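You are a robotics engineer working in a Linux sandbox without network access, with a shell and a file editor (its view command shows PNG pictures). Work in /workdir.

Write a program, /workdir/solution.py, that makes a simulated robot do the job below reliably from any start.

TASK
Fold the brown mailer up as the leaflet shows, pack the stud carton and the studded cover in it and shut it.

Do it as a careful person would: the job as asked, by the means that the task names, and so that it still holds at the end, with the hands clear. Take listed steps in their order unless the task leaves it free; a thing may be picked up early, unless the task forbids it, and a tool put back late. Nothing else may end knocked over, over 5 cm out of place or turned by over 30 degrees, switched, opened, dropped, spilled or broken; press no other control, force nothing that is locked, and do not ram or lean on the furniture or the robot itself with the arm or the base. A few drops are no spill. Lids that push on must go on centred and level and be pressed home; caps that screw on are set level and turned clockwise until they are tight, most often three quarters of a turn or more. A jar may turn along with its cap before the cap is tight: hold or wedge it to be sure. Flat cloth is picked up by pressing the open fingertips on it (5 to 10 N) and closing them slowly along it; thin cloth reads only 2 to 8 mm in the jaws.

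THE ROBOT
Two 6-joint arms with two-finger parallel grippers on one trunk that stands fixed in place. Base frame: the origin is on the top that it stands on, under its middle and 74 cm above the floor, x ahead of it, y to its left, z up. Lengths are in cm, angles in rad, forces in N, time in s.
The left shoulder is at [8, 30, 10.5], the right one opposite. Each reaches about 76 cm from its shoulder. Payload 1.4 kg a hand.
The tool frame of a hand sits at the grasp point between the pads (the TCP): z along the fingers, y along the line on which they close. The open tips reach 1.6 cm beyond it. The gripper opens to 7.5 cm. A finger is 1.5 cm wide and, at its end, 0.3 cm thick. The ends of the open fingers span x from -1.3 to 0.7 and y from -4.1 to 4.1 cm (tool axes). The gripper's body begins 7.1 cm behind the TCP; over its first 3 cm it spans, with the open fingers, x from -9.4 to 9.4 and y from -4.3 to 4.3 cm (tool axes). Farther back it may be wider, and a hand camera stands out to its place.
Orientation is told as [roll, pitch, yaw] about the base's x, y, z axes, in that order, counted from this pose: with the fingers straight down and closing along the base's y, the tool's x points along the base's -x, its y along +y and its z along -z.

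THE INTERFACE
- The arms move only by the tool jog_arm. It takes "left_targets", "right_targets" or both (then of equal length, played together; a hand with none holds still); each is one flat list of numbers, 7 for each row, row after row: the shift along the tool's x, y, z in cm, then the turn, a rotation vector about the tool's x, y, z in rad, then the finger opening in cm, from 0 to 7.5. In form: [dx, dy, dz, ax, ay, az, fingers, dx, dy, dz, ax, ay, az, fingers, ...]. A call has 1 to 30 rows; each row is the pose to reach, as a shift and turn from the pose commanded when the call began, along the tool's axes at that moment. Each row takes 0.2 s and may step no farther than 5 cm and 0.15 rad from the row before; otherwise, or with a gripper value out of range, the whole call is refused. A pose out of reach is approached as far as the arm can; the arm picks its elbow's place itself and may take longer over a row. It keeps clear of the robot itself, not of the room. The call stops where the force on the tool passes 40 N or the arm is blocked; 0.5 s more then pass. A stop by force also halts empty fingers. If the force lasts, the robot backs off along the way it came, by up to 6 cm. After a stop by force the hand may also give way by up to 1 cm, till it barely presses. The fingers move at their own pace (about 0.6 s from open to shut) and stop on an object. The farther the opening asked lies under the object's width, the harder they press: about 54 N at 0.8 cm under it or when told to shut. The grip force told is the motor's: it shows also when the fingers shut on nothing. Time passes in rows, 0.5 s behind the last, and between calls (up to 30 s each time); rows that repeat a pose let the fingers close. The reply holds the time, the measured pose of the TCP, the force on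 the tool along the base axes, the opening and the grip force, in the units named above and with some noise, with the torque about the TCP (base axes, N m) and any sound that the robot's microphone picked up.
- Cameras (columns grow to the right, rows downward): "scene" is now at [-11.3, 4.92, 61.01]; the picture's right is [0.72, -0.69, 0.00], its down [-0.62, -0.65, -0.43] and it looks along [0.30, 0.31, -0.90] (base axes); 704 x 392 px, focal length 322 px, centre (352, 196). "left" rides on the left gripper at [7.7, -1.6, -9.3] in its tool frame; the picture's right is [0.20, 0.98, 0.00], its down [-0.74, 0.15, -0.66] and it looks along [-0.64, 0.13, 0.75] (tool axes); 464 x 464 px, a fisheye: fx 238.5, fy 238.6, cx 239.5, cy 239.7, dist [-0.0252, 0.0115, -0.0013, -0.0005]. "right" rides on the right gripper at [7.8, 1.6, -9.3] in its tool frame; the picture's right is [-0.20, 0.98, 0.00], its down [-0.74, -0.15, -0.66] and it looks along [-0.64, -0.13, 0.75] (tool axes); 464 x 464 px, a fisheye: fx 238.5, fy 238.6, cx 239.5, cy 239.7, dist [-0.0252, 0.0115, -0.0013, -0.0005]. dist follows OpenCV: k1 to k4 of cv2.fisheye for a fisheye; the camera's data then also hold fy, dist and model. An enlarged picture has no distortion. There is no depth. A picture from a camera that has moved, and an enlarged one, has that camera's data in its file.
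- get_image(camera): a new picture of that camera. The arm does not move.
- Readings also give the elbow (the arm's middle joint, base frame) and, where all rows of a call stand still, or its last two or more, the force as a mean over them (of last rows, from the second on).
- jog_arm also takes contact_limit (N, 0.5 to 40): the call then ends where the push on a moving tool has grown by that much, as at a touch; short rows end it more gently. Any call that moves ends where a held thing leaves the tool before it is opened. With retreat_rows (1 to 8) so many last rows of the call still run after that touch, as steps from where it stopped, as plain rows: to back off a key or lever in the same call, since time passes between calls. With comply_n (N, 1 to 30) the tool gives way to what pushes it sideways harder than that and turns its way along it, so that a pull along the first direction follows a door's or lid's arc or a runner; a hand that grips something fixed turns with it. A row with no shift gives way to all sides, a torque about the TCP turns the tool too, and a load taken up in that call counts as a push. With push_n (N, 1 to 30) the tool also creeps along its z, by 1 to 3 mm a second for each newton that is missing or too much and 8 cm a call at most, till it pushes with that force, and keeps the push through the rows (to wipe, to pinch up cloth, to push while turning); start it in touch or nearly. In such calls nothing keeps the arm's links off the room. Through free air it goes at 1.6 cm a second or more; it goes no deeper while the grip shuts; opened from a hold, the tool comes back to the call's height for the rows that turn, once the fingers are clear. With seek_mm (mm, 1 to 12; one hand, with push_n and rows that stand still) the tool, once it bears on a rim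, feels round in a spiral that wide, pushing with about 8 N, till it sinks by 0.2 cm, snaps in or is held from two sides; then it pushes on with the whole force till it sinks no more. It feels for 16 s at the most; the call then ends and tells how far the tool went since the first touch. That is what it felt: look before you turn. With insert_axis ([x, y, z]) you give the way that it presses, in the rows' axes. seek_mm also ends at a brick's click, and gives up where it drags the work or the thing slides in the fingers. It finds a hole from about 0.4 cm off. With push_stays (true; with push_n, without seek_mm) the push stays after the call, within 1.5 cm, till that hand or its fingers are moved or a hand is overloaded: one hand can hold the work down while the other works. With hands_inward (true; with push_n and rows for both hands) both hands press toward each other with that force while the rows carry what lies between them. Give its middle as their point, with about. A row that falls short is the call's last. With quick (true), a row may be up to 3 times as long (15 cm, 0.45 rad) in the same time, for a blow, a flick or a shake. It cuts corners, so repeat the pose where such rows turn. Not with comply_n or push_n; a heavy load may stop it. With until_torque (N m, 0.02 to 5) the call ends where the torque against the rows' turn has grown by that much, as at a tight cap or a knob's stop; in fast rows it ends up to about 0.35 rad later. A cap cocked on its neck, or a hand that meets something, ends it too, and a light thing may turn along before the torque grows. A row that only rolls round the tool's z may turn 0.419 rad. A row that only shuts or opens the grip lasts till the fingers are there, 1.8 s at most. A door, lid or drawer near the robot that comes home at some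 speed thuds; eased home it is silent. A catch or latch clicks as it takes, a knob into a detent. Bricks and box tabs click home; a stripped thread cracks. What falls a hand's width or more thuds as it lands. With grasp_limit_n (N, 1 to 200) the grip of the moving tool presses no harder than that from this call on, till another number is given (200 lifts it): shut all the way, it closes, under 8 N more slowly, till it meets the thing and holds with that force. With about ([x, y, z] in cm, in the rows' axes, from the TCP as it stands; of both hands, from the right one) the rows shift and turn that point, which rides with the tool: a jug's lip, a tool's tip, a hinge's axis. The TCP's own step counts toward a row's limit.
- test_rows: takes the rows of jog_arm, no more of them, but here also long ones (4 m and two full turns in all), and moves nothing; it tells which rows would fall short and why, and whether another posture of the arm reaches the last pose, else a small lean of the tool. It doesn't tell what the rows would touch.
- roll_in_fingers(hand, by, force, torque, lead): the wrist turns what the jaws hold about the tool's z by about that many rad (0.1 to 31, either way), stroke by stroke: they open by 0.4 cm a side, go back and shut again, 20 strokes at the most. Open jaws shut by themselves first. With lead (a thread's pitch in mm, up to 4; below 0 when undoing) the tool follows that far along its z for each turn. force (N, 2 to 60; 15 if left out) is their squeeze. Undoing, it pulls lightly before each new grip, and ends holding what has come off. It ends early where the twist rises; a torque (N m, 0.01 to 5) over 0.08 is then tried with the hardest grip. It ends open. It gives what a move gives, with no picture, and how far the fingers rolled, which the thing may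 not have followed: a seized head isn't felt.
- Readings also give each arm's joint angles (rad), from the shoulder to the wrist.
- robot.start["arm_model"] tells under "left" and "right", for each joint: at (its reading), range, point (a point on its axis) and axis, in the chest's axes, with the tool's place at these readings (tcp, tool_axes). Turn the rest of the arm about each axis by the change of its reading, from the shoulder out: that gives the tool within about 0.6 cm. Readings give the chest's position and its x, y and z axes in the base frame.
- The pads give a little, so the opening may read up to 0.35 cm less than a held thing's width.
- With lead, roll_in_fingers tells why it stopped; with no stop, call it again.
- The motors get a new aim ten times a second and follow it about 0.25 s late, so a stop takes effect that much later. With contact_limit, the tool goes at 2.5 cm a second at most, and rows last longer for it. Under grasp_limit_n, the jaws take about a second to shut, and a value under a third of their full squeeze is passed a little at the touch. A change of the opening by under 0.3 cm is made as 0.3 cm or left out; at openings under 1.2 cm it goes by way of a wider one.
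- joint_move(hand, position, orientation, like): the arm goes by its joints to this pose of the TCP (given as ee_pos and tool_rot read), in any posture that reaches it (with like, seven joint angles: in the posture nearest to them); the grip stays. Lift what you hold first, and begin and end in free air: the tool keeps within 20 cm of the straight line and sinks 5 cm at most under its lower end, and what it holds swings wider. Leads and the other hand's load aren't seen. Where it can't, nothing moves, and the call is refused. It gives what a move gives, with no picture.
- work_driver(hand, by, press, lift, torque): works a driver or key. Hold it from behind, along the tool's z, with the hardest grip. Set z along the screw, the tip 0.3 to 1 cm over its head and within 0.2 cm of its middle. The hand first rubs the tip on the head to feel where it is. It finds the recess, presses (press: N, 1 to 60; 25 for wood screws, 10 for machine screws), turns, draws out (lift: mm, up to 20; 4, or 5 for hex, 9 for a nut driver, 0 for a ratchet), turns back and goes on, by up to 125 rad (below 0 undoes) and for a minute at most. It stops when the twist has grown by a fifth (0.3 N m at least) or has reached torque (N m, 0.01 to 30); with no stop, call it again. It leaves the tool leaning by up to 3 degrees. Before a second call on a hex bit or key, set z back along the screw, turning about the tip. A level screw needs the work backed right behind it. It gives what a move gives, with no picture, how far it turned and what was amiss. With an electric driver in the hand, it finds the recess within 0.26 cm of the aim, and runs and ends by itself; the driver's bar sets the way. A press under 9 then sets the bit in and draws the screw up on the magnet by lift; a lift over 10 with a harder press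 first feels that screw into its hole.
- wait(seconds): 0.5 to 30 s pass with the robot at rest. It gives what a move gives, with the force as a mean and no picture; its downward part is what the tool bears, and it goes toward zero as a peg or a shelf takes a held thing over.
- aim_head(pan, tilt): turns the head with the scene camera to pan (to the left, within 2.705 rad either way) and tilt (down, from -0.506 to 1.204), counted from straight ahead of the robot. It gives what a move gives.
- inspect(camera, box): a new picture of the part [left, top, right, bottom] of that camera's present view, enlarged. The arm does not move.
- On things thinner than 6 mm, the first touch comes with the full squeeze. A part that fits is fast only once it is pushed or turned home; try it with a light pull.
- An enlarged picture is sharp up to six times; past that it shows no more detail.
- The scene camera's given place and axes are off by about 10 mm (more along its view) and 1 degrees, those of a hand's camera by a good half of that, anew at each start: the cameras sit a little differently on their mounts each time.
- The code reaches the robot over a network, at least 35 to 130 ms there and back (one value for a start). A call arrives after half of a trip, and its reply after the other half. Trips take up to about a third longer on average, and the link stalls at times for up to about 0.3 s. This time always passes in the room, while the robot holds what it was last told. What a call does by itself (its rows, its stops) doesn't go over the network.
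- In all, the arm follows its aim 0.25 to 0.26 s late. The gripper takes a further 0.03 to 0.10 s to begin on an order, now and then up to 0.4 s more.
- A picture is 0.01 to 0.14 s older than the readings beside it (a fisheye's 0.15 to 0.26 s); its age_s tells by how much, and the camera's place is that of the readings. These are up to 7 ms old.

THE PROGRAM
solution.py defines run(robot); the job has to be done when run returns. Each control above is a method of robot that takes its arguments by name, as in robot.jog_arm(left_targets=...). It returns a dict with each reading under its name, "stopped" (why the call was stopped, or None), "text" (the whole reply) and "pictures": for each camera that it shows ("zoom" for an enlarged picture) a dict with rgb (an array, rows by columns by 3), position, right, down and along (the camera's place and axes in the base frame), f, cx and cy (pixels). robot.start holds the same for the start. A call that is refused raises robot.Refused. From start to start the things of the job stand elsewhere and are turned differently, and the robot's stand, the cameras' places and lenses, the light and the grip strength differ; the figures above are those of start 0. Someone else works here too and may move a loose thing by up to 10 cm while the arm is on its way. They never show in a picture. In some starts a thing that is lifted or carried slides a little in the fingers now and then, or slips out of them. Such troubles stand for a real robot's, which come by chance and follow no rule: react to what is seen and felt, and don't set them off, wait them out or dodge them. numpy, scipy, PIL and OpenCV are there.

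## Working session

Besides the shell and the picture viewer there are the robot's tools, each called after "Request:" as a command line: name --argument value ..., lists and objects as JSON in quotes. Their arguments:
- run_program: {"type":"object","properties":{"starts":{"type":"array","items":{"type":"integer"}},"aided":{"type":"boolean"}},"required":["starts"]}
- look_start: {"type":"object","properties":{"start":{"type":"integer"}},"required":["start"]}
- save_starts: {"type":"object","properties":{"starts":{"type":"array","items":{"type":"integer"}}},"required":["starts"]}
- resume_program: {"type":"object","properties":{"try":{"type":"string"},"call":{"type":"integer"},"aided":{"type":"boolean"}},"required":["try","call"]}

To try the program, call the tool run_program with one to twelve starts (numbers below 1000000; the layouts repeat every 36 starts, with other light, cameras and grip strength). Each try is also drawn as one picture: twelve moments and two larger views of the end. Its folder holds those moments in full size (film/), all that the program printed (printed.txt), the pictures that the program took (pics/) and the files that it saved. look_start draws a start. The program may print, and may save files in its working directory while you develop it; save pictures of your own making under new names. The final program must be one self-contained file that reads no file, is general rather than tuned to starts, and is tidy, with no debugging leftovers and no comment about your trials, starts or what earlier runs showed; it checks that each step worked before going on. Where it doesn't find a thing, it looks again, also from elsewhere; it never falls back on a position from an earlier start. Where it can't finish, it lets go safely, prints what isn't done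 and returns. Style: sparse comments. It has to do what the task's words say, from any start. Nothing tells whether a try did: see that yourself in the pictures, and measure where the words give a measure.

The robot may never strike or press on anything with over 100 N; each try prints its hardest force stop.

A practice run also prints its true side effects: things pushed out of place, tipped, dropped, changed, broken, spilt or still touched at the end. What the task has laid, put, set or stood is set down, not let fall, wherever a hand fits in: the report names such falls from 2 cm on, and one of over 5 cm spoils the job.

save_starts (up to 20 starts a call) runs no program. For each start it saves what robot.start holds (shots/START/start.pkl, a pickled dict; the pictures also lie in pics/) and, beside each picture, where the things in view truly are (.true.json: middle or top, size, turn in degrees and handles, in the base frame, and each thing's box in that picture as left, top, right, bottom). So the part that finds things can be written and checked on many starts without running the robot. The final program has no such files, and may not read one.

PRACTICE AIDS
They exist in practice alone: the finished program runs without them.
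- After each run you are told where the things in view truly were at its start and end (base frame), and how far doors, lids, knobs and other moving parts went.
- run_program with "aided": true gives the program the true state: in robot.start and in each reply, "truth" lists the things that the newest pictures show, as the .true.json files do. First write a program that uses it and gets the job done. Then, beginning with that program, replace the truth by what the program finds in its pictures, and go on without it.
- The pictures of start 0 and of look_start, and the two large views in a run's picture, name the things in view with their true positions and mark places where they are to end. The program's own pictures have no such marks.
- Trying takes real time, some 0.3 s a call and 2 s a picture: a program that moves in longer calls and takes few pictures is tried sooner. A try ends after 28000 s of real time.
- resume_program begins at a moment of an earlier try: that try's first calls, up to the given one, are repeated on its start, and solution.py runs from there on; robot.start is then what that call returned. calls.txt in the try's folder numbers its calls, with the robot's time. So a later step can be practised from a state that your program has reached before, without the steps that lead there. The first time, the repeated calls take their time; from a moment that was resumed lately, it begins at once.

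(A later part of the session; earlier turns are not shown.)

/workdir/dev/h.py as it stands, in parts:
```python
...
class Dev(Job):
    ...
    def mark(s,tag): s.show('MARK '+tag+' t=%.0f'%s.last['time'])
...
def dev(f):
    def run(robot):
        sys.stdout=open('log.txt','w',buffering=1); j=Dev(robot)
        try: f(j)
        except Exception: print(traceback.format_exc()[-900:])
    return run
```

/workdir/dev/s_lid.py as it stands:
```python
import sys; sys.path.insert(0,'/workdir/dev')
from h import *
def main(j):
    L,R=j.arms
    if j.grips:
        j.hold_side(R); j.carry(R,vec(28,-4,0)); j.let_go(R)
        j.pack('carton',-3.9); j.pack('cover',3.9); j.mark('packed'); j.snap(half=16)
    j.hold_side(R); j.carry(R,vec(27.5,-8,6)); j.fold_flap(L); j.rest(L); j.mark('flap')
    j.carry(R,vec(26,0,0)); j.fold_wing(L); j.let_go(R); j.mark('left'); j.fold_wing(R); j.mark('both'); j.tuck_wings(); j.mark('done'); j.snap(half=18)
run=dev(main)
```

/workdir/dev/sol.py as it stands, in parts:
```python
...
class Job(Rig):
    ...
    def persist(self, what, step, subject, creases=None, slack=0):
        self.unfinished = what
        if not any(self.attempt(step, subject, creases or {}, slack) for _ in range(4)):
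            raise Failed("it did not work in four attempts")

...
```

View /workdir/viz/a.png

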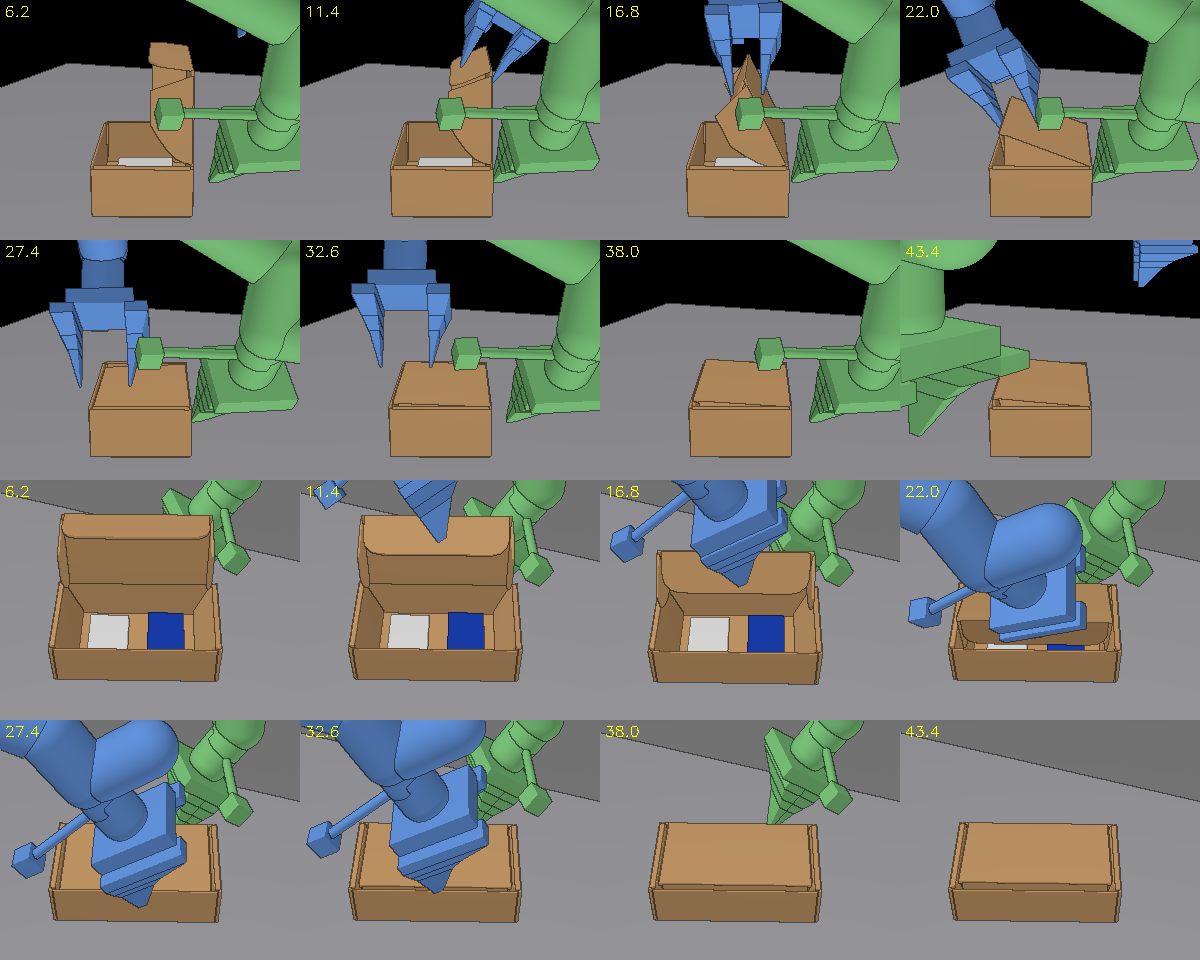

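```bash
cd /workdir; cat > solution.py <<'EOF'
import sys; sys.path.insert(0,'/workdir/dev')
from h import *
def main(j):
    j.verbose=1
    j.persist("tucking the lid in", j.shut_lid, j.left, {"lid": 86, "flap": 93}, 14)
    j.mark('end')
run=dev(main)
EOF
cp solution.py dev/s_lid.py
```

```text
(no output)
```

Request:
resume_program --try "093_start118" --call 499 --aided true

```text
start 118: the program ran to its end; ended at 1098 s after 30 calls; force stops 0; side effects: none; picture: runs/097_start118/film.png
truly, at the start (base frame, cm): brown mailer middle [17.2, 2.7, 0.2], turned 125.0 degrees; stud carton middle [25.6, 35.0, 1.0], turned -15.0 degrees; brown mailer inside top [16.9, 2.4, 0.3], turned 125.0 degrees; studded cover middle [18.9, 45.4, 0.9], turned -97.0 degrees; brown mailer left inner wall middle [28.9, -14.3, 0.2], turned to 0.0 degrees (shut 90.0, open 0.0); brown mailer left wall top middle [27.0, -11.6, 0.2], turned to 0.0 degrees (shut 90.0, open 0.0); brown mailer left outer wall middle [25.1, -8.8, 0.2], turned to 0.0 degrees (shut 90.0, open 0.0); brown mailer left front ear middle [32.2, -3.1, 0.2], turned to -0.0 degrees (shut 90.0, open 0.0); brown mailer left back ear middle [17.2, -13.4, 0.2], turned to 0.0 degrees (shut 90.0, open 0.0); brown mailer left lid wing middle [8.9, -17.6, 0.2], turned to 0.0 degrees (shut 90.0, open 0.0); brown mailer front wall middle [24.8, 7.9, 0.2], turned to 0.0 degrees (shut 90.0, open 0.0); brown mailer back wall middle [9.6, -2.6, 0.2], turned to -0.0 degrees (shut 90.0, open 0.0)
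truly, at the end (base frame, cm): brown mailer right wall top middle [27.3, -14.1, 6.3], turned to 77.8 degrees (shut 90.0, open 0.0); brown mailer right outer wall middle [27.4, -14.4, 3.2], turned to 89.7 degrees (shut 90.0, open 0.0); brown mailer right inner wall middle [27.2, -13.8, 3.4], turned to 101.4 degrees (shut 90.0, open 0.0); brown mailer left wall top middle [20.2, 5.7, 6.3], turned to 81.5 degrees (shut 90.0, open 0.0); brown mailer front wall middle [17.9, -6.3, 3.2], turned to 89.1 degrees (shut 90.0, open 0.0); brown mailer left outer wall middle [20.1, 6.0, 3.2], turned to 89.6 degrees (shut 90.0, open 0.0); brown mailer lid middle [23.8, -4.2, 6.0], turned to 91.0 degrees (shut 90.0, open 0.0); brown mailer left lid wing middle [20.5, 4.9, 3.8], turned to 90.3 degrees (shut 90.0, open 0.0)
truly, parts that move: brown mailer left inner wall turns from 90 (shut) to 0 (open) degrees: 0 at the start, 0 to 97.8 on the way, 97.8 at the end; brown mailer left wall top turns from 90 (shut) to 0 (open) degrees: 0 at the start, 0 to 81.5 on the way, 81.5 at the end; brown mailer left outer wall turns from 90 (shut) to 0 (open) degrees: 0 at the start, 0 to 89.6 on the way, 89.6 at the end; brown mailer left front ear turns from 90 (shut) to 0 (open) degrees: -0 at the start, -0 to -0 on the way, -0 at the end; brown mailer left back ear turns from 90 (shut) to 0 (open) degrees: 0 at the start, 0 to 0 on the way, 0 at the end; brown mailer left lid wing turns from 90 (shut) to 0 (open) degrees: 0 at the start, 0 to 90.4 on the way, 90.3 at the end; brown mailer front wall turns from 90 (shut) to 0 (open) degrees: 0 at the start, 0 to 89.6 on the way, 89.1 at the end; brown mailer back wall turns from 90 (shut) to 0 (open) degrees: -0 at the start, -0 to 91.3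 on the way, 91.3 at the end
```

```bash
cd /workdir; python dev/st.py 097 "." LID,FLAP,F,box "." | cut -c1-150; grep -a "TXT\|STOP\|TIGHT" runs/097*/log.txt
```

```text
== 118 500 FLAP=62 [28. -6.2 5.]
   . -2.1 10.5 4.2 F[2.0,1.5,2.1] op 0.85 FLAP=62 [24.2 -4.3 19.]
   LOOK 0.008 err [0.17 -0.29 0.23] LID=1/-0 FLAP=64/62
   . -3.2 12.9 10.5 F[1.1,-0.3,-3.3] op 3.96 FLAP=62 [24.2 -4.3 19.]
   LOOK 0.016 err [0.12 -0.23 0.36] LID=1/-0 FLAP=63/62
   LOOK 0.010 err [0.14 -0.24 0.43] LID=1/-0 FLAP=63/62
   . 6.5 4.5 2.2 F[4.0,0.7,0.5] op 0.0 FLAP=62 [24.2 -4.3 19.]
   . 5.7 -0.5 15.9 F[-0.2,0.3,1.4] op 5.4 LID=4 FLAP=77 [24.2 -4.3 19.]
   . 5.8 -0.8 15.8 F[-3.8,1.6,0.2] op 4.63 LID=6 FLAP=86 [24.2 -4.3 19.]
   . 5.1 -0.8 15.0 F[-0.2,-0.8,3.7] op 4.07 LID=7 FLAP=99 [24.2 -4.3 19.]
   . 4.8 -0.8 14.7 F[0.3,-0.2,5.9] op 3.81 LID=9 FLAP=113 [24.2 -4.3 19.]
   seated 4.8 -0.8 14.7 F[0.3,-0.2,5.9] op 3.81 LID=9 FLAP=113 [24.2 -4.3 19.]
   . 3.9 -0.8 14.4 F[1.3,-1.3,6.7] op 3.79 LID=14 FLAP=116 [24.2 -4.3 19.]
   . 4.0 -0.8 13.7 F[-0.7,-0.4,4.5] op 3.79 LID=11 FLAP=131 [24.1 -4.3 19.]
   . 3.0 -0.8 13.3 F[3.4,-1.8,7.4] op 3.58 LID=18 FLAP=135 [24.1 -4.3 19.]
   . 1.9 -0.8 12.8 F[2.0,-0.2,5.6] op 3.6 LID=27 FLAP=135 [24. -4.3 19.]
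   . 0.5 -0.6 12.0 F[2.5,0.2,3.5] op 3.61 LID=37 FLAP=134 [23.7 -4.3 19.]
   . -0.8 -0.5 11.1 F[1.0,-3.6,6.6] op 3.61 LID=48 FLAP=133 [23.5 -4.2 20.]
   . -1.6 -0.4 10.0 F[1.0,-2.0,4.1] op 3.74 LID=58 FLAP=131 [23.5 -4.2 20.]
   . -2.0 -0.4 8.5 F[-0.5,-1.1,4.5] op 4.1 LID=70 FLAP=120 [23.6 -4.2 20.]
   down -2.0 -0.4 8.5 F[-0.5,-1.1,4.5] op 4.1 LID=70 FLAP=120 [23.6 -4.2 20.]
   . -1.8 -0.5 8.2 F[-1.1,3.7,1.8] op 4.45 LID=72 FLAP=111 [23.7 -4.2 20.]
   . -1.6 -0.7 5.8 F[0.0,0.3,5.0] op 6.51 LID=91 FLAP=89 [23.8 -4.2 20.]
   . -1.8 -0.7 5.9 F[2.4,-1.7,4.8] op 6.52 LID=91 FLAP=89 [23.8 -4.2 20.]
   . -1.8 -0.7 5.8 F[3.5,-3.5,3.7] op 6.52 LID=91 FLAP=89 [23.8 -4.2 20.]
   pressed -1.8 -0.7 5.9 F[2.6,-1.5,3.1] op 6.52 LID=91 FLAP=89 [23.8 -4.2 20.]
   . -2.2 -0.5 17.2 F[-1.8,3.8,-2.3] op 6.51 LID=91 FLAP=89 [23.8 -4.2 20.]
   LOOK 0.019 err [0.06 -0.23 -0.23] LID=86/91 FLAP=93/89
```

```bash
cd /workdir; python dev/st.py 093 "wing" LID,rWG,lWG,F "poked" | grep -v == | cut -c1-150; python dev/st.py 093 "ears" lBE,rBE,lFE,rFE "mid" | grep -v == | awk '{print $1,$4}' | tr '\n' ' '; python dev/st.py 093 "rolling" BW "squeezed|slid" | awk '{printf "%s", ($1=="=="? "\n"$2" "$4": " : $1=="slid"? "slid"$2" " : $6" ")}'; grep -ah "STOP\|TXT" runs/093_*/log.txt | sed 's/^ *\[[0-9]*\]//; s/[0-9.]\+/N/g' | cut -c1-150 | sort | uniq -c | sort -rn | head; grep -a "LOST\|scoot\|MOVED" runs/093_*/log.txt | cut -c6-150
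```

```text
   poked 2.4 8.8 11.2 F[-3.4,-2.3,-0.4] op 6.02 LID=2 rWG=101
   poked 2.2 8.8 11.6 F[-4.1,3.1,-1.5] op 6.05 LID=2 rWG=90 lWG=107
   poked 2.7 8.9 11.4 F[-2.4,-3.1,-1.1] op 6.08 LID=2 rWG=98
   poked 2.3 8.8 11.3 F[-3.4,4.4,-2.4] op 5.95 LID=3 rWG=89 lWG=104
   poked 2.3 9.1 11.5 F[-3.1,-3.9,-0.7] op 6.03 rWG=93
   poked 2.0 8.7 11.5 F[-3.6,4.2,-0.3] op 6.03 LID=2 rWG=90 lWG=105
   poked 2.5 8.8 11.6 F[-1.5,-2.6,-1.2] op 6.09 LID=2 rWG=105
   poked 2.3 8.9 11.7 F[-2.4,3.4,-0.8] op 6.07 LID=2 rWG=90 lWG=105
   poked 4.3 8.9 12.0 F[-1.1,-5.1,-0.4] op 6.02 LID=10 rWG=30
   poked 1.6 8.7 11.1 F[-2.1,-4.1,-0.9] op 6.02 LID=10 rWG=97
   poked 1.5 8.9 10.8 F[-3.1,4.5,-0.8] op 5.95 LID=10 rWG=90 lWG=108
   poked 2.4 8.7 11.5 F[-2.1,-3.4,0.5] op 6.08 LID=2 rWG=105
   poked 2.0 8.9 11.6 F[-4.5,4.4,0.2] op 6.04 rWG=90 lWG=99
   poked 2.6 8.8 11.4 F[-4.6,-3.8,-0.5] op 6.08 LID=2 rWG=99
   poked 2.5 8.8 11.5 F[-2.7,3.6,0.5] op 6.08 LID=2 rWG=90 lWG=101
   poked 2.5 9.2 11.6 F[-4.6,-4.6,0.5] op 6.04 rWG=95
   poked 2.1 8.8 11.3 F[-2.5,4.1,-0.3] op 6.03 LID=3 rWG=90 lWG=103
   poked 2.4 8.8 11.7 F[-2.6,-4.2,-0.2] op 6.1 LID=2 rWG=99
   poked 2.3 8.8 11.4 F[-2.5,3.4,-0.8] op 6.03 LID=2 rWG=89 lWG=102
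   poked 2.6 8.7 11.4 F[-3.1,-4.6,0.1] op 5.94 LID=2 rWG=108
   poked 2.4 8.9 11.8 F[-3.5,4.4,-0.3] op 6.05 LID=2 rWG=91 lWG=97
back 0.4 front 0.5 back 0.4 front 0.3 back 0.4 front 0.4 back 0.3 front 0.4 back 0.3 front 0.5 back 0.3 front 0.3 back 0.3 front 0.4 back 0.3 front 0.4 back 0.3 front 0.5 back 0.1 front 0.3 back 0.2 front 0.5 back 0.3 front 0.3 back 0.4 front 0.5 back 0.2 front 0.3 back 0.3 front 0.5 back 0.3 front 0.4 back 0.3 front 0.5 back 0.4 front 0.4 back 0.4 front 0.3 back 0.4 front 0.4 
109 BW=70: 0.88 slid2 
109 BW=89: 1.4 0.88 slid2 
112 BW=69: 0.86 slid2 
112 BW=89: 0.86 slid0 slid0 
118 BW=70: 1.41 0.85 slid2 
118 BW=90: 1.43 0.85 slid0 
121 BW=70: 0.87 slid2 
121 BW=90: 1.38 0.87 slid2 
124 BW=69: 0.86 slid0 slid0 slid2 
124 BW=89: 1.23 0.86 slid2 
127 BW=69: 1.4 0.85 slid2 
127 BW=88: 1.44 0.85 
130 BW=69: 0.84 slid2 
130 BW=90: 1.3 0.84 
133 BW=68: 1.4 0.85 
133 BW=90: 1.4 0.85 slid2 
139 BW=69: 1.52 0.89 slid2 
139 BW=89: 1.52 0.85 slid2 
142 BW=69: 1.12 slid2 
142 BW=89: 1.51 0.86 slid2      28  TXT ["right hand out of reach, approached as far as the arm can: row N (row N: the arm would meet the robot's body; short by N cm and N rad)"]
     19  TXT ['heard: click, click']
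      6  STOP stopped in row N (right hand): the held thing left the tool; the commanded pose is now the measured one
      2  TXT ["right hand out of reach, approached as far as the arm can: row N (row N: the arm can't take that pose from this posture; short by N cm and N ra
      2  STOP stopped in row N (left hand): the held thing left the tool; the commanded pose is now the measured one
093_start109/log.txt:   [548] MOVED carton [28.1 -9.3  7. ] [29.8 -9.1  6. ]
093_start109/log.txt:   [548] MOVED cover [27.1 -1.7  8. ] [28.9 -1.5  6. ]
093_start109/log.txt:   [548] MOVED box [27.2 -5.6  7. ] [29.2 -5.3  6. ]
093_start109/log.txt:   [566] MOVED cover [30.1 -1.1  7. ] [31.6 -1.   3. ]
093_start112/log.txt:   [520] MOVED cover [27.3 -2.4  8. ] [25.8 -2.5 10. ]
093_start112/log.txt:   [520] MOVED box [27.3 -6.4  8. ] [25.8 -6.6 10. ]
093_start112/log.txt:   [526] MOVED cover [26.  -2.7  7. ] [27.1 -3.8  2. ]
093_start118/log.txt:   [509] MOVED cover [  27.7   -2.  -173. ] [  26.1   -2.1 -170. ]
093_start118/log.txt:   [512] MOVED cover [  24.4   -2.3 -169. ] [  22.1   -2.8 -163. ]
093_start118/log.txt:   [512] MOVED box [24.1 -6.6 10. ] [22.2 -7.  17. ]
093_start118/log.txt:   [513] MOVED cover [  22.1   -2.8 -163. ] [  20.5   -3.2 -158. ]
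093_start118/log.txt:   [515] MOVED cover [  19.9   -3.4 -157. ] [  18.4   -3.9 -154. ]
093_start118/log.txt:   [518] MOVED carton [  21.4  -11.5 -155. ] [  18.6  -12.8 -146. ]
093_start118/log.txt:   [518] MOVED cover [  18.4   -3.9 -154. ] [  14.6   -5.4 -147. ]
093_start118/log.txt:   [518] MOVED box [19.1 -8.2 25. ] [15.5 -9.7 33. ]
093_start124/log.txt:   [574] MOVED carton [  29.3  -10.1 -174. ] [  27.5  -10.  -169. ]
093_start124/log.txt:   [574] MOVED cover [29.1 -2.4  6. ] [27.  -2.3 11. ]
093_start124/log.txt:   [574] MOVED box [28.1 -6.4  6. ] [25.9 -6.5 10. ]
093_start124/log.txt:   [579] MOVED cover [23.9 -2.8 16. ] [21.6 -3.1 22. ]
093_start124/log.txt:   [579] MOVED box [23.1 -7.2 15. ] [21.2 -7.5 22. ]
093_start124/log.txt:   [584] MOVED carton [  22.6  -11.  -156. ] [  18.3  -12.7 -150. ]
093_start124/log.txt:   [584] MOVED cover [20.4 -3.5 24. ] [15.1 -5.3 29. ]
093_start124/log.txt:   [584] MOVED box [20.1 -8.  24. ] [15.3 -9.9 29. ]
093_start127/log.txt:   [508] MOVED cover [26.3 -3.3  5. ] [27.8 -4.1  2. ]
093_start127/log.txt:   [510] MOVED carton [  28.3  -11.8 -178. ] [  25.3  -10.5 -179. ]
093_start127/log.txt:   [510] MOVED cover [27.8 -4.2  1. ] [25.  -2.8  0. ]
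093_start127/log.txt:   [510] MOVED box [26.9 -8.   2. ] [24.2 -6.6  1. ]
093_start127/log.txt:   [515] MOVED carton [  26.   -10.3 -177. ] [  27.5   -9.8 -177. ]
093_start127/log.txt:   [515] MOVED cover [25.5 -2.6  2. ] [27. -2.  3.]
093_start127/log.txt:   [515] MOVED box [24.8 -6.4  3. ] [26.4 -5.9  2. ]
093_start127/log.txt:   [516] MOVED carton [  27.5   -9.8 -177. ] [  30.9   -9.3 -172. ]
093_start127/log.txt:   [516] MOVED cover [27. -2.  3.] [29.7 -1.6  8. ]
093_start127/log.txt:   [516] MOVED box [26.4 -5.9  2. ] [29.5 -5.6  7. ]
093_start127/log.txt:   [518] MOVED carton [  30.9   -9.3 -172. ] [  29.7  -10.4 -175. ]
093_start130/log.txt:   [528] MOVED carton [ 28.  -11.8   1. ] [ 25.1 -10.2  -1. ]
093_start130/log.txt:   [528] MOVED cover [  27.8   -3.8 -178. ] [ 25.1  -2.1 180. ]
093_start130/log.txt:   [528] MOVED box [27.2 -8.1  2. ] [24.4 -6.5  0. ]
093_start130/log.txt:   [533] MOVED carton [ 25.7 -10.    0. ] [27.4 -9.5  1. ]
093_start130/log.txt:   [533] MOVED cover [  25.5   -1.9 -179. ] [  27.3   -1.4 -179. ]
093_start130/log.txt:   [533] MOVED box [24.9 -6.2  1. ] [26.6 -5.8  2. ]
093_start130/log.txt:   [534] MOVED carton [27.4 -9.5  1. ] [30.9 -8.5  7. ]
093_start130/log.txt:   [534] MOVED cover [  27.3   -1.4 -179. ] [  29.9   -0.5 -173. ]
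093_start130/log.txt:   [534] MOVED box [26.6 -5.8  2. ] [29.7 -4.9  8. ]
093_start130/log.txt:   [536] MOVED carton [30.9 -8.5  7. ] [29.5 -9.5  5. ]
093_start130/log.txt:   [545] MOVED carton [29.5 -9.3  4. ] [31.1 -9.1 -1. ]
093_start130/log.txt:   [545] MOVED cover [  29.    -1.1 -176. ] [ 31.2  -0.9 179. ]
093_start130/log.txt:   [545] MOVED box [28.5 -5.5  4. ] [30.5 -5.2 -1. ]
093_start133/log.txt:[413] scoot cover left [ -0.94  46.14 129.  ] [  5.06  46.14 129.  ]
093_start133/log.txt:   [529] MOVED cover [27.9 -2.2  6. ] [26.3 -2.2  8. ]
093_start133/log.txt:   [529] MOVED box [27.8 -6.2  5. ] [26.1 -6.3  8. ]
093_start133/log.txt:   [534] MOVED carton [  26.8   -9.9 -172. ] [  27.9  -11.1 -172. ]
093_start139/log.txt:   [515] MOVED carton [ 28.1 -10.    7. ] [ 26.6 -10.2   7. ]
093_start139/log.txt:   [515] MOVED cover [  27.4   -2.7 -175. ] [  25.9   -2.8 -174. ]
093_start139/log.txt:   [515] MOVED box [27.2 -6.4  7. ] [25.7 -6.5  7. ]
093_start139/log.txt:   [520] MOVED carton [ 26.7 -10.3   6. ] [ 27.9 -11.7   1. ]
093_start139/log.txt:   [520] MOVED cover [  26.2   -2.8 -176. ] [  27.8   -4.  -180. ]
093_start139/log.txt:   [520] MOVED box [25.8 -6.7  6. ] [27. -8.  1.]
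093_start139/log.txt:   [522] MOVED carton [ 27.9 -11.7   1. ] [ 26.4 -10.5   0. ]
093_start139/log.txt:   [522] MOVED cover [  27.8   -4.  -180. ] [ 26.5  -2.8 179. ]
093_start139/log.txt:   [522] MOVED box [27. -8.  1.] [25.7 -6.7  0. ]
093_start142/log.txt:[98] LOST the cover was moved
093_start142/log.txt:   [544] MOVED carton [28.4 -9.8  5. ] [30.6 -9.5  3. ]
093_start142/log.txt:   [544] MOVED cover [  28.1   -2.3 -176. ] [  30.2   -2.  -177. ]
093_start142/log.txt:   [544] MOVED box [27.8 -6.3  5. ] [30.2 -6.   3. ]
093_start142/log.txt:   [545] MOVED carton [30.6 -9.5  3. ] [32.4 -9.4  2. ]
093_start142/log.txt:   [545] MOVED cover [  30.2   -2.  -177. ] [  32.2   -1.8 -178. ]
093_start142/log.txt:   [545] MOVED box [30.2 -6.   3. ] [32.  -5.8  2. ]
```

```bash
cd /workdir && ls && ls dev src && wc -l src/*.py && cat dev/s_all.py && cat dev/h.py
```

```text
dev
pics
runs
shots
solution.py
src
start0
states
viz
dev:
__pycache__
build.py
cal1.pkl
cal1.py
cal2.py
cal3.py
d.sh
des.py
dry.py
ed.py
fake.py
h.py
kin.py
last.sh
lay.py
ld.py
lg.sh
lib.py
lk.py
mont.py
ov.py
rect.py
s_all.py
s_lid.py
s_prep.py
s_wings.py
short.py
sm.sh
sol.py
st.py
t_lid.py
t_park.py
t_self.py
t_thing.py
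v.sh
vis.py

src:
10_core.py
15_box.py
20_vision.py
25_fit.py
30_things.py
40_job.py
45_pack.py
48_hold.py
50_fold.py
60_lid.py
70_run.py
  375 src/10_core.py
   65 src/15_box.py
  135 src/20_vision.py
   38 src/25_fit.py
   52 src/30_things.py
  259 src/40_job.py
  205 src/45_pack.py
   87 src/48_hold.py
  197 src/50_fold.py
   90 src/60_lid.py
   91 src/70_run.py
 1594 total
import sys; sys.path.insert(0,'/workdir/dev')
from h import *
def main(j):
    j.snap=lambda *a,**k:None
    j.prepare(); j.mark(f'{len(j.sightings)} {j.res[42:].std():.2f}')
    j.fold_tray(); j.fill(); j.shut(); j.mark('done')
run=dev(main)
import sys,glob,pickle,hashlib,os,time,traceback,importlib
sys.path.insert(0,'/workdir/dev')
_src=''.join(open(f).read() for f in sorted(glob.glob('/workdir/src/*.py')))
if not os.path.exists('/workdir/dev/sol.py') or open('/workdir/dev/sol.py').read()!=_src:
    open(f'/workdir/dev/sol.{os.getpid()}','w').write(_src); os.replace(f'/workdir/dev/sol.{os.getpid()}','/workdir/dev/sol.py')
sys.dont_write_bytecode=True; importlib.invalidate_caches()
import sol
from sol import *
np.set_printoptions(precision=2,suppress=True,linewidth=200)
SH={'front wall':'FW','back wall':'BW','left front ear':'lFE','right front ear':'rFE','left back ear':'lBE','right back ear':'rBE','left outer wall':'lOW','right outer wall':'rOW','left wall top':'lWT','right wall top':'rWT','left inner wall':'lIW','right inner wall':'rIW','lid':'LID','left lid wing':'lWG','right lid wing':'rWG','tuck flap':'FLAP','brown mailer':'box'}
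PN={'FW':'front','BW':'back','LID':'lid','FLAP':'flap',**{c+a:(b,g) for c,g in(('l',1),('r',-1)) for a,b in dict(FE='front ear',BE='back ear',OW='outer',WT='top',IW='inner',WG='wing').items()}}
def key(r): return hashlib.md5(repr([r['time'],list(r['left_joint angles']),list(r['right_joint angles'])]).encode()).hexdigest()[:12]
def _gs(s):
    return {k:v for k,v in s.__dict__.items() if not (isinstance(v,np.ndarray) and v.size>5000)}
View.__getstate__=_gs
class Dev(Job):
    def __init__(s,robot,state=None):
        if 'arm_model' in robot.start and robot.start['time']<0.5:
            super().__init__(robot); s.n=0; s.T={}; s.truth(robot.start)
        else:
            f=f'/workdir/states/{key(robot.start)}.pkl'
            if state or not os.path.exists(f):
                st=os.getcwd().split('start')[-1]
                c=[(abs(float(g.split('_')[-1][:-4])-robot.start['time']),-os.path.getmtime(g),g) for g in glob.glob(f'/workdir/states/s{st}_*.pkl')]
                f=min(c)[2]; print('nearest state',f,robot.start['time'])
            s.__dict__.update(pickle.load(open(f,'rb'))); s.robot=robot; s.last=robot.start
            for k in ('folds','things','grips'): s.__dict__.setdefault(k,{})
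            s.__dict__.setdefault('clicks',0); s.locked=set(s.locked); s.__dict__.setdefault('thwarted',[]); s.__dict__.setdefault('doubted',None); s.overview.rgb=np.zeros((392,704,3),np.uint8)
            for a in s.arms: a.easy=np.clip(a.limits, [-1.3, -0.6, 0.8, -1.3, 0.5, -2], [1.3, 1.3, 2.8, 1.5, 2.6, 2])
    def truth(s,r):
        for t in r.get('truth') or []:
            n=t['name'].replace('brown mailer ',''); s.T[SH.get(n,n)]=t
    def call(s,c,**a):
        s.n+=1; r=super().call(c,**a); s.truth(r)
        s.watch(c)
        if r['stopped']: print(f'   [{s.n}] STOP',r['stopped'])
        elif c=='jog_arm':
            x=[l for l in r['text'].split('\n') if l and not l.startswith(('left_','right_','time','chest','head','left joint','right joint','stops so','hardest'))]
            if x and x!=getattr(s,'_x',None): print(f'   [{s.n}] TXT',str(x)[:400])
            s._x=x
        return r
    def watch(s,c):
        now={n:s.titem(n) for n in THINGS}; now['box']=s.tbox() if 'box' in s.T else None; was=s.__dict__.get('was',{})
        for n,p in now.items():
            if p is not None and was.get(n) is not None and norm((p-was[n])[:2])>1.5 and min(s.where(a)[0][2] for a in s.arms)>4.5 and s.__dict__.get('wasz',0)>4.5: print(f'   [{s.n}] MOVED',n,was[n],p)
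        s.was=now; s.wasz=min(s.where(a)[0][2] for a in s.arms)
    def cheat(s):
        s.box=s.tbox(); s.folds={v:s.T[k]['now'] for k,v in PN.items() if k in s.T}
    def look(s,*g):
        b0,f0=s.box.copy(),dict(s.folds); t=time.process_time(); m=super().look(*g); v,c=s.__dict__.pop('seen')
        tf={n:s.T[k]['now'] for k,n in PN.items() if k in s.T}; e=s.box-s.tbox(); e[2]=wrap(e[2])
        im=v.rgb.copy(); cv2.drawContours(im,cv2.findContours(np.uint8(silhouette(v,s.box,s.folds)),1,1)[0],-1,(0,255,0)); s.save(im,'L')
        pickle.dump(dict(data=dict(rgb=v.rgb,position=v.p,right=v.R[:,0],down=v.R[:,1],along=v.R[:,2],f=v.f[0],cx=v.centre[0],cy=v.centre[1]),clear=c>0,b0=b0,f0=f0,g=g,tb=s.tbox(),tf=tf),open(f'look{s.n:03d}.pkl','wb'))
        NP={n:k for k,n in PN.items()}
        s.log('LOOK %.3f'%m,'err',e,'moved',s.box-b0,' '.join(f'{NP[n]}={a:.0f}/{tf.get(n,0):.0f}' for n,a in s.folds.items() if a!=f0.get(n)),'%.1fs'%(time.process_time()-t)); s.keep()
        if getattr(s,'help',0) and (norm(e[:2])>1.2 or abs(e[2])>4): s.cheat(); print('   CHEAT')
        return m
    def play(s,rows,*a,**k):
        n=max(map(len,rows.values())); c=t=o=99
        for i in range(n):
            L,R=[x.balls(*rows[x][min(i,len(rows[x])-1)]) if x in rows else x.balls() for x in s.arms]
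            c=min(c,(cdist(L[:,:3],R[:,:3])-L[:,3:]-R[:,3]).min()); B=np.vstack([L,R]); t=min(t,(np.hypot(np.maximum(norm(B[:,:2])-4.8,0),np.maximum(B[:,2]-12,0))-B[:,3]).min())
            for b in (L,R): H=np.vstack([b[:36],b[-7:]]); o=min(o,(cdist(H[:,:3],b[36:43,:3])-b[36:43,3]-H[:,3:]).min())
        if c<0.3 or t<0 or o<2: print(f'   [{s.n+1}] TIGHT arms {c:.1f} trunk {t:.1f} own {o:.1f}')
        return super().play(rows,*a,**k)
    def go(s,w,*a,**k):
        super().go(w,*a,**k)
        if getattr(s,'verbose',0): s.tip(list(w)[0],s.verbose if s.verbose!=2 else 0,'.')
    def swing(s,g):
        super().swing(g)
        for a in g:
            d=s.where(a)[0]-a.pose()[0]
            if norm(d)>.6: print(f'   [{s.n}] SAG {a.name[0]}',d,np.degrees(a.angles(s.last)-a.q))
    def log(s,*a): print(f'[{s.n}]',*a)
    def keep(s):
        if 'start' not in os.getcwd(): return
        d={k:v for k,v in s.__dict__.items() if k not in('robot','last','snap','verbose')}
        f=f'/workdir/states/{key(s.last)}.pkl'; pickle.dump(d,open(f,'wb'))
        g=f"/workdir/states/s{os.getcwd().split('start')[-1]}_{s.last['time']}.pkl"
        if os.path.lexists(g): os.remove(g)
        os.symlink(f,g)
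    def mark(s,tag): s.show('MARK '+tag+' t=%.0f'%s.last['time'])
    def titem(s,n):
        t=s.T.get({'carton':'stud carton','cover':'studded cover'}[n]); return t and vec(*t['centre'][:2],t['yaw'])
    def miss(s,n,p):
        t=s.titem(n); return '' if t is None else 'err %.1f %.1f %.0f'%(*(p-t)[:2],wrap(p[2]-t[2],180))
    def tbox(s):
        m=s.T['box']; return vec(*m['centre'][:2],wrap(m['yaw']+90))
    def show(s,tag=''):
        s.keep()
        if 'box' not in s.T: return s.log(tag)
        m=s.T['box']
        s.log(tag,'box',s.tbox(),f"tilt {m['tilt']}" if m.get('tilt') else '',' '.join(f"{k}={s.T[k]['now']:.0f}" for k in SH.values() if k in s.T and abs(s.T[k].get('now',0))>=1.5))
    def rep(s,a):
        p,R=s.where(a); c,C=a.pose()
        print(f'     {a.name[0]} p',p,'dp',p-c,'dR',np.degrees(turn_of(R@C.T)).round(1),'F',s.last[a.name+'_ft_force'],'op',s.gap(a))
    def tip(s,a,f=0,tag=''):
        p,R=s.where(a); t=(p+a.side*f*R[:,1]*s.gap(a)/2-[*s.box[:2],0])@rz(s.box[2])*[1,a.side,1]
        s.show(f"{tag} tip {t} F{s.last[a.name+'_ft_force']} op {s.gap(a)}")
    def snap(s,P=None,half=14,tag=None):
        if not hasattr(s,'cam') or s.cam[0]!=list(s.last['head pan, tilt']): s.cam=list(s.last['head pan, tilt']),s.picture()
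        v=s.cam[1]; P=placed((0,0,3),s.box) if P is None else np.array(P,float)
        q=v.project(P); k=v.f[0]/((P-v.p)@v.R[:,2])*half
        z=s.picture(box=[max(0,q[0]-k*1.5),max(0,q[1]-k),min(704,q[0]+k*1.5),min(392,q[1]+k)]); s.save(z,tag); return z
    def save(s,v,tag=None):
        cv2.imwrite(f'v{s.n:03d}{tag or ""}.png',(v.rgb if isinstance(v,View) else v)[...,::-1])
def dev(f):
    def run(robot):
        sys.stdout=open('log.txt','w',buffering=1); j=Dev(robot)
        try: f(j)
        except Exception: print(traceback.format_exc()[-900:])
    return run
```

```bash
cd /workdir && cat src/60_lid.py src/70_run.py
```

```text
    def fold_flap(self, hand):
        """Turns the flap forward by its end, as far as the wrist rolls. A half folded flap is taken the other way up."""
        def at(angle, opening=0.0, y=6.8, step=1.0):
            R, t = panel_frames((0, 0, 0), {**self.folds, "flap": angle - lid})["flap"]
            return self.on(hand, R @ vec(27.5, y, THICK / 2) + t, ry(roll - angle) @ upright(-90, 90, 90), opening, step)

        self.bring(self.other(hand), LID_PLACE * [1, hand.side, hand.side])
        lid, flap = self.folds["lid"], self.folds.get("flap", 0)
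        roll, begin, end, rest = (0, lid + flap, 110, 65) if flap < 45 else (180, max(lid + flap, 78), lid + 146, 85)
        self.approach({hand: at(begin, 6, 13)})
        self.go({hand: [at(begin, 6), at(begin, step=0.6)]}, hold=2)
        self.tip(hand, 0, "clasped")
        self.check_grip(hand)
        self.trace(hand, [at(angle) for angle in np.linspace(begin, end, 5)[1:]], 1.5)
        self.call("wait", seconds=6)
        self.tip(hand, 0, "turned")
        self.go({hand: [at(rest + 35), at(rest + 12), at(rest + 5, 3.5), at(rest + 5, 3.5, 14, 2)]})
        self.folds["flap"] = rest
        self.rest(hand)

    def fold_wing(self, hand):
        """Sweeps a wing forward with one finger and pinches it against the lid, so that it springs back square."""
        def at(angle, opening, out=0.0, step=1.0):
            folds = {**self.folds, "lid": lid + max(0, 10 * sin(1.7 * angle)), ("wing", 1): angle}
            R, t = panel_frames((0, 0, 0), folds)["wing", 1]
            axes = ry(-lid) @ rz(np.interp(angle, (45, 110), (25, 0))) @ upright(-90, 83, 90)
            return self.on(hand, R @ vec(17.8, 13.7 + out, -0.15) + t, axes, opening, step, -1)

        def pinch(y, opening, behind=0.0, step=0.4):
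            R, t = panel_frames((0, 0, 0), self.folds)["lid"]
            return self.on(hand, R @ vec(18.1, y, -behind) + t, ry(-lid) @ upright(-96, 89, 84), opening, step, 1)

        self.bring(self.other(hand), LID_PLACE * [1, hand.side, hand.side])
        lid = self.folds["lid"]
        self.approach({hand: at(-28, 2, 4)})
        self.go({hand: [at(angle, np.clip(2 + angle / 20, 2, 6)) for angle in np.linspace(-28, 110, 8)]})
        self.tip(hand, -1, "poked")
        self.trace(hand, [at(110, 5), at(130, 3.7, step=0.5), pinch(6.3, 2.9), pinch(4.2, 2.65)], 1.5)
        self.call("wait", seconds=6)
        self.tip(hand, 1, f"pinched {self.last[hand.name + '_finger_force']}")
        self.go({hand: [pinch(y, OPEN, 0.7, 1.5) for y in (7, 13)]})
        self.folds["wing", hand.side] = 90
        self.rest(hand)

    def shut_lid(self, hand):
        """Pinches the flap toward the lid and turns both down, while the other hand keeps the box from sliding away."""
        def pinch(lid, flap, rear=4.0, front=3.7, slack=0.0, back=0.0, step=0.6):
            frames = panel_frames((0, 0, 0), {**self.folds, "lid": lid, "flap": flap})
            a, b = (frames[name][0] @ vec(24.26 + x, -0.5, -slack) + frames[name][1]
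                    for name, x in (("lid", -rear), ("flap", front)))
            axes = ry(-bearing((a - b)[::2])) @ upright(-90, np.interp(lid + flap, (100, 140), (38, 28)), 90)
            return self.on(hand, (a + b) / 2 - back * axes[:, 2], axes, norm(a - b), step)

        def on_top(z, step):
            return self.on(hand, (-2, -0.5, z), upright(-90, 28, 90), 6.5, step, 1)

        def behind(x):
            return self.on(helper, (x, 4.5, 2.5), upright(-15, 38, 72))

        helper = self.other(hand)
        self.lay(helper, SHUT_PLACE, 2)
        lid, flap = self.folds["lid"], self.folds["flap"]
        self.approach({helper: behind(9), hand: pinch(lid, max(flap, 82), 2, 4.3, 0.9, 4.5)})
        self.go({helper: [behind(6.9)], hand: [pinch(lid, flap, 2, 4.3, 0.9, step=1)]})
        seating = [pinch(lid, 94, 2.7, 4.3, 0.2), pinch(lid, 108, 3.3, 4.1), pinch(lid + 3, 120), pinch(lid + 7, 127)]
        self.trace(hand, seating, 1.5)
        self.tip(hand, 1, "seated")
        closing = [*(pinch(angle, 127) for angle in np.arange(lid + 13, 58, 8)), pinch(62, 125), pinch(70, 115, front=3)]
        self.trace(hand, closing, vec(1.2, 1.2, 2), lead=hand.pose()[0] - seating[-1][0])
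        self.tip(hand, 1, "down")
        self.trace(hand, [pinch(79, 100, front=1.5, slack=0.2), *[on_top(5.8, TOUCH)] * 3], 2, lead=-0.8 * UP)
        self.call("wait", seconds=5)
        self.tip(hand, 1, "pressed")
        self.go({hand: [on_top(9, 1), on_top(17, 2)], helper: [behind(9)]})
        self.rest()

    def press_lid(self, hand):
        def at(z, step=1.5):
            return self.on(hand, (-3.8, 0, z), upright(-40, 15, 140), 0, step)

        self.approach({hand: at(11.5)})
        self.go({hand: [at(8), at(4.9, TOUCH)]})
        self.call("wait", seconds=5)
        self.tip(hand, 0, "home")
        height = self.where(hand)[0][2]
        self.go({hand: [at(11.5)]})
        self.rest(hand)
        if height > 6.6:
            raise Failed("the lid does not go down")

    def stand_back(self):
        """Opens the jaws and backs both hands away, one that holds the box last."""
        for arm in sorted(self.arms, key=lambda arm: arm in self.grips):
            if arm in self.grips:
                with suppress(Failed):
                    self.go({arm: [self.holding(arm, step=0.3)]})
                    self.let_go(arm)
            self.grips.pop(arm, None)
            for back, up in ((6, 1), (3, 0.5), (0, 5), (4, 0)):
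                (p, R), opening = self.where(arm), min(max(self.gap(arm) + 1, 3), OPEN)
                retreat = p - back * R[:, 2] + up * UP, R, opening
                if norm(p - self.rest_pose(arm)[0]) > 3 and self.margin(arm, retreat) > min(0, self.margin(arm, (p, R, opening))):
                    with suppress(Failed):
                        self.go({arm: [(p, R, opening), retreat]}, grasp_limit_n=200)
                    with suppress(Failed):
                        self.rest(arm)

    def persist(self, what, step, subject, creases=None, slack=0):
        self.unfinished = what
        if not any(self.attempt(step, subject, creases or {}, slack) for _ in range(4)):
            raise Failed("it did not work in four attempts")

    def attempt(self, step, subject, creases, slack):
        """Does a step, and tells whether the head camera then sees the creases within `slack` of these angles."""
        self.mark("begin " + self.unfinished)
        guesses = [{name: angle + share * (self.folds.get(name, 0) - angle) for name, angle in creases.items()}
                   for share in ((0, 0.5, 1) if creases else (0,))]
        try:
            step(subject)
        except Failed:
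            self.log("FAILED", traceback.format_exc()[-400:])
            self.stand_back()
            self.look(*reversed(guesses))
            return False
        self.look(*guesses)
        return all(self.folds[name] > angle - slack for name, angle in creases.items())

    def prepare(self):
        """Measures the robot and the table, clears the work area and lays the blank square in it."""
        self.rest()
        self.locate_blank()
        self.persist("measuring the arms", self.measure, 5)
        for name in THINGS:
            self.persist(f"finding the {name}", self.locate_thing, name)
        self.persist("feeling for the table's edges", self.feel_table, max(place[1] for place in self.things.values()))
        self.mark(f"table {self.table}")
        for name in sorted(THINGS, key=lambda name: -self.things[name][1]):
            self.persist(f"moving the {name} aside", self.park, name)
        self.persist("laying the mailer square", self.square_blank, WORK_PLACE)
        self.persist("measuring the arms", self.measure, 7)

    def fold_tray(self):
        self.persist("raising the front wall", self.raise_front, self.right, {"front": 72}, 22)
        self.persist("creasing the front wall", self.crease_front, self.right)
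        self.persist("raising the back wall", self.raise_back, self.left, {"back": 80}, 14)
        for hand in (self.right, self.left):
            self.persist(f"folding the {hand.name} ears", self.fold_ears, hand, {("back ear", hand.side): 80}, 17)
        for hand in (self.left, self.right):
            walls = {("outer", hand.side): 50, ("top", hand.side): 25}
            self.persist(f"raising the {hand.name} side wall", self.raise_side, hand, walls, 28)
        for hand in (self.right, self.left):
            walls = {(kind, hand.side): 90 for kind in ("outer", "top", "inner")}
            self.persist(f"rolling the {hand.name} side wall", self.roll_side, hand, walls, 30)

    def fill(self):
        for name in THINGS:
            self.persist(f"packing the {name}", self.pack, name)

    def shut(self):
        self.folds["lid"] = 0
        self.persist("folding the tuck flap", self.fold_flap, self.right, {"flap": 63}, 18)
        self.persist("creasing the tuck flap", self.fold_flap, self.right, {"flap": 83}, 9)
        for hand in (self.right, self.left):
            self.persist(f"folding the {hand.name} wing", self.fold_wing, hand, {("wing", hand.side): 90}, 20)
        self.persist("tucking the lid in", self.shut_lid, self.left, {"lid": 86, "flap": 93}, 14)
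        self.persist("pressing the lid home", self.press_lid, self.left, {"lid": 91}, 10)


def run(robot):
    job = Job(robot)
    try:
        job.prepare()
        job.fold_tray()
        job.fill()
        job.shut()
        print("The mailer is folded, packed and shut.")
    except (Failed, robot.Refused) as failure:
        print(f"Not done: {job.unfinished} and all that follows ({failure}).")
        with suppress(Failed, robot.Refused):
            job.stand_back()
```

```bash
cd /workdir && cp dev/s_all.py solution.py && python -c "import solution"
```

```text
(no output)
```

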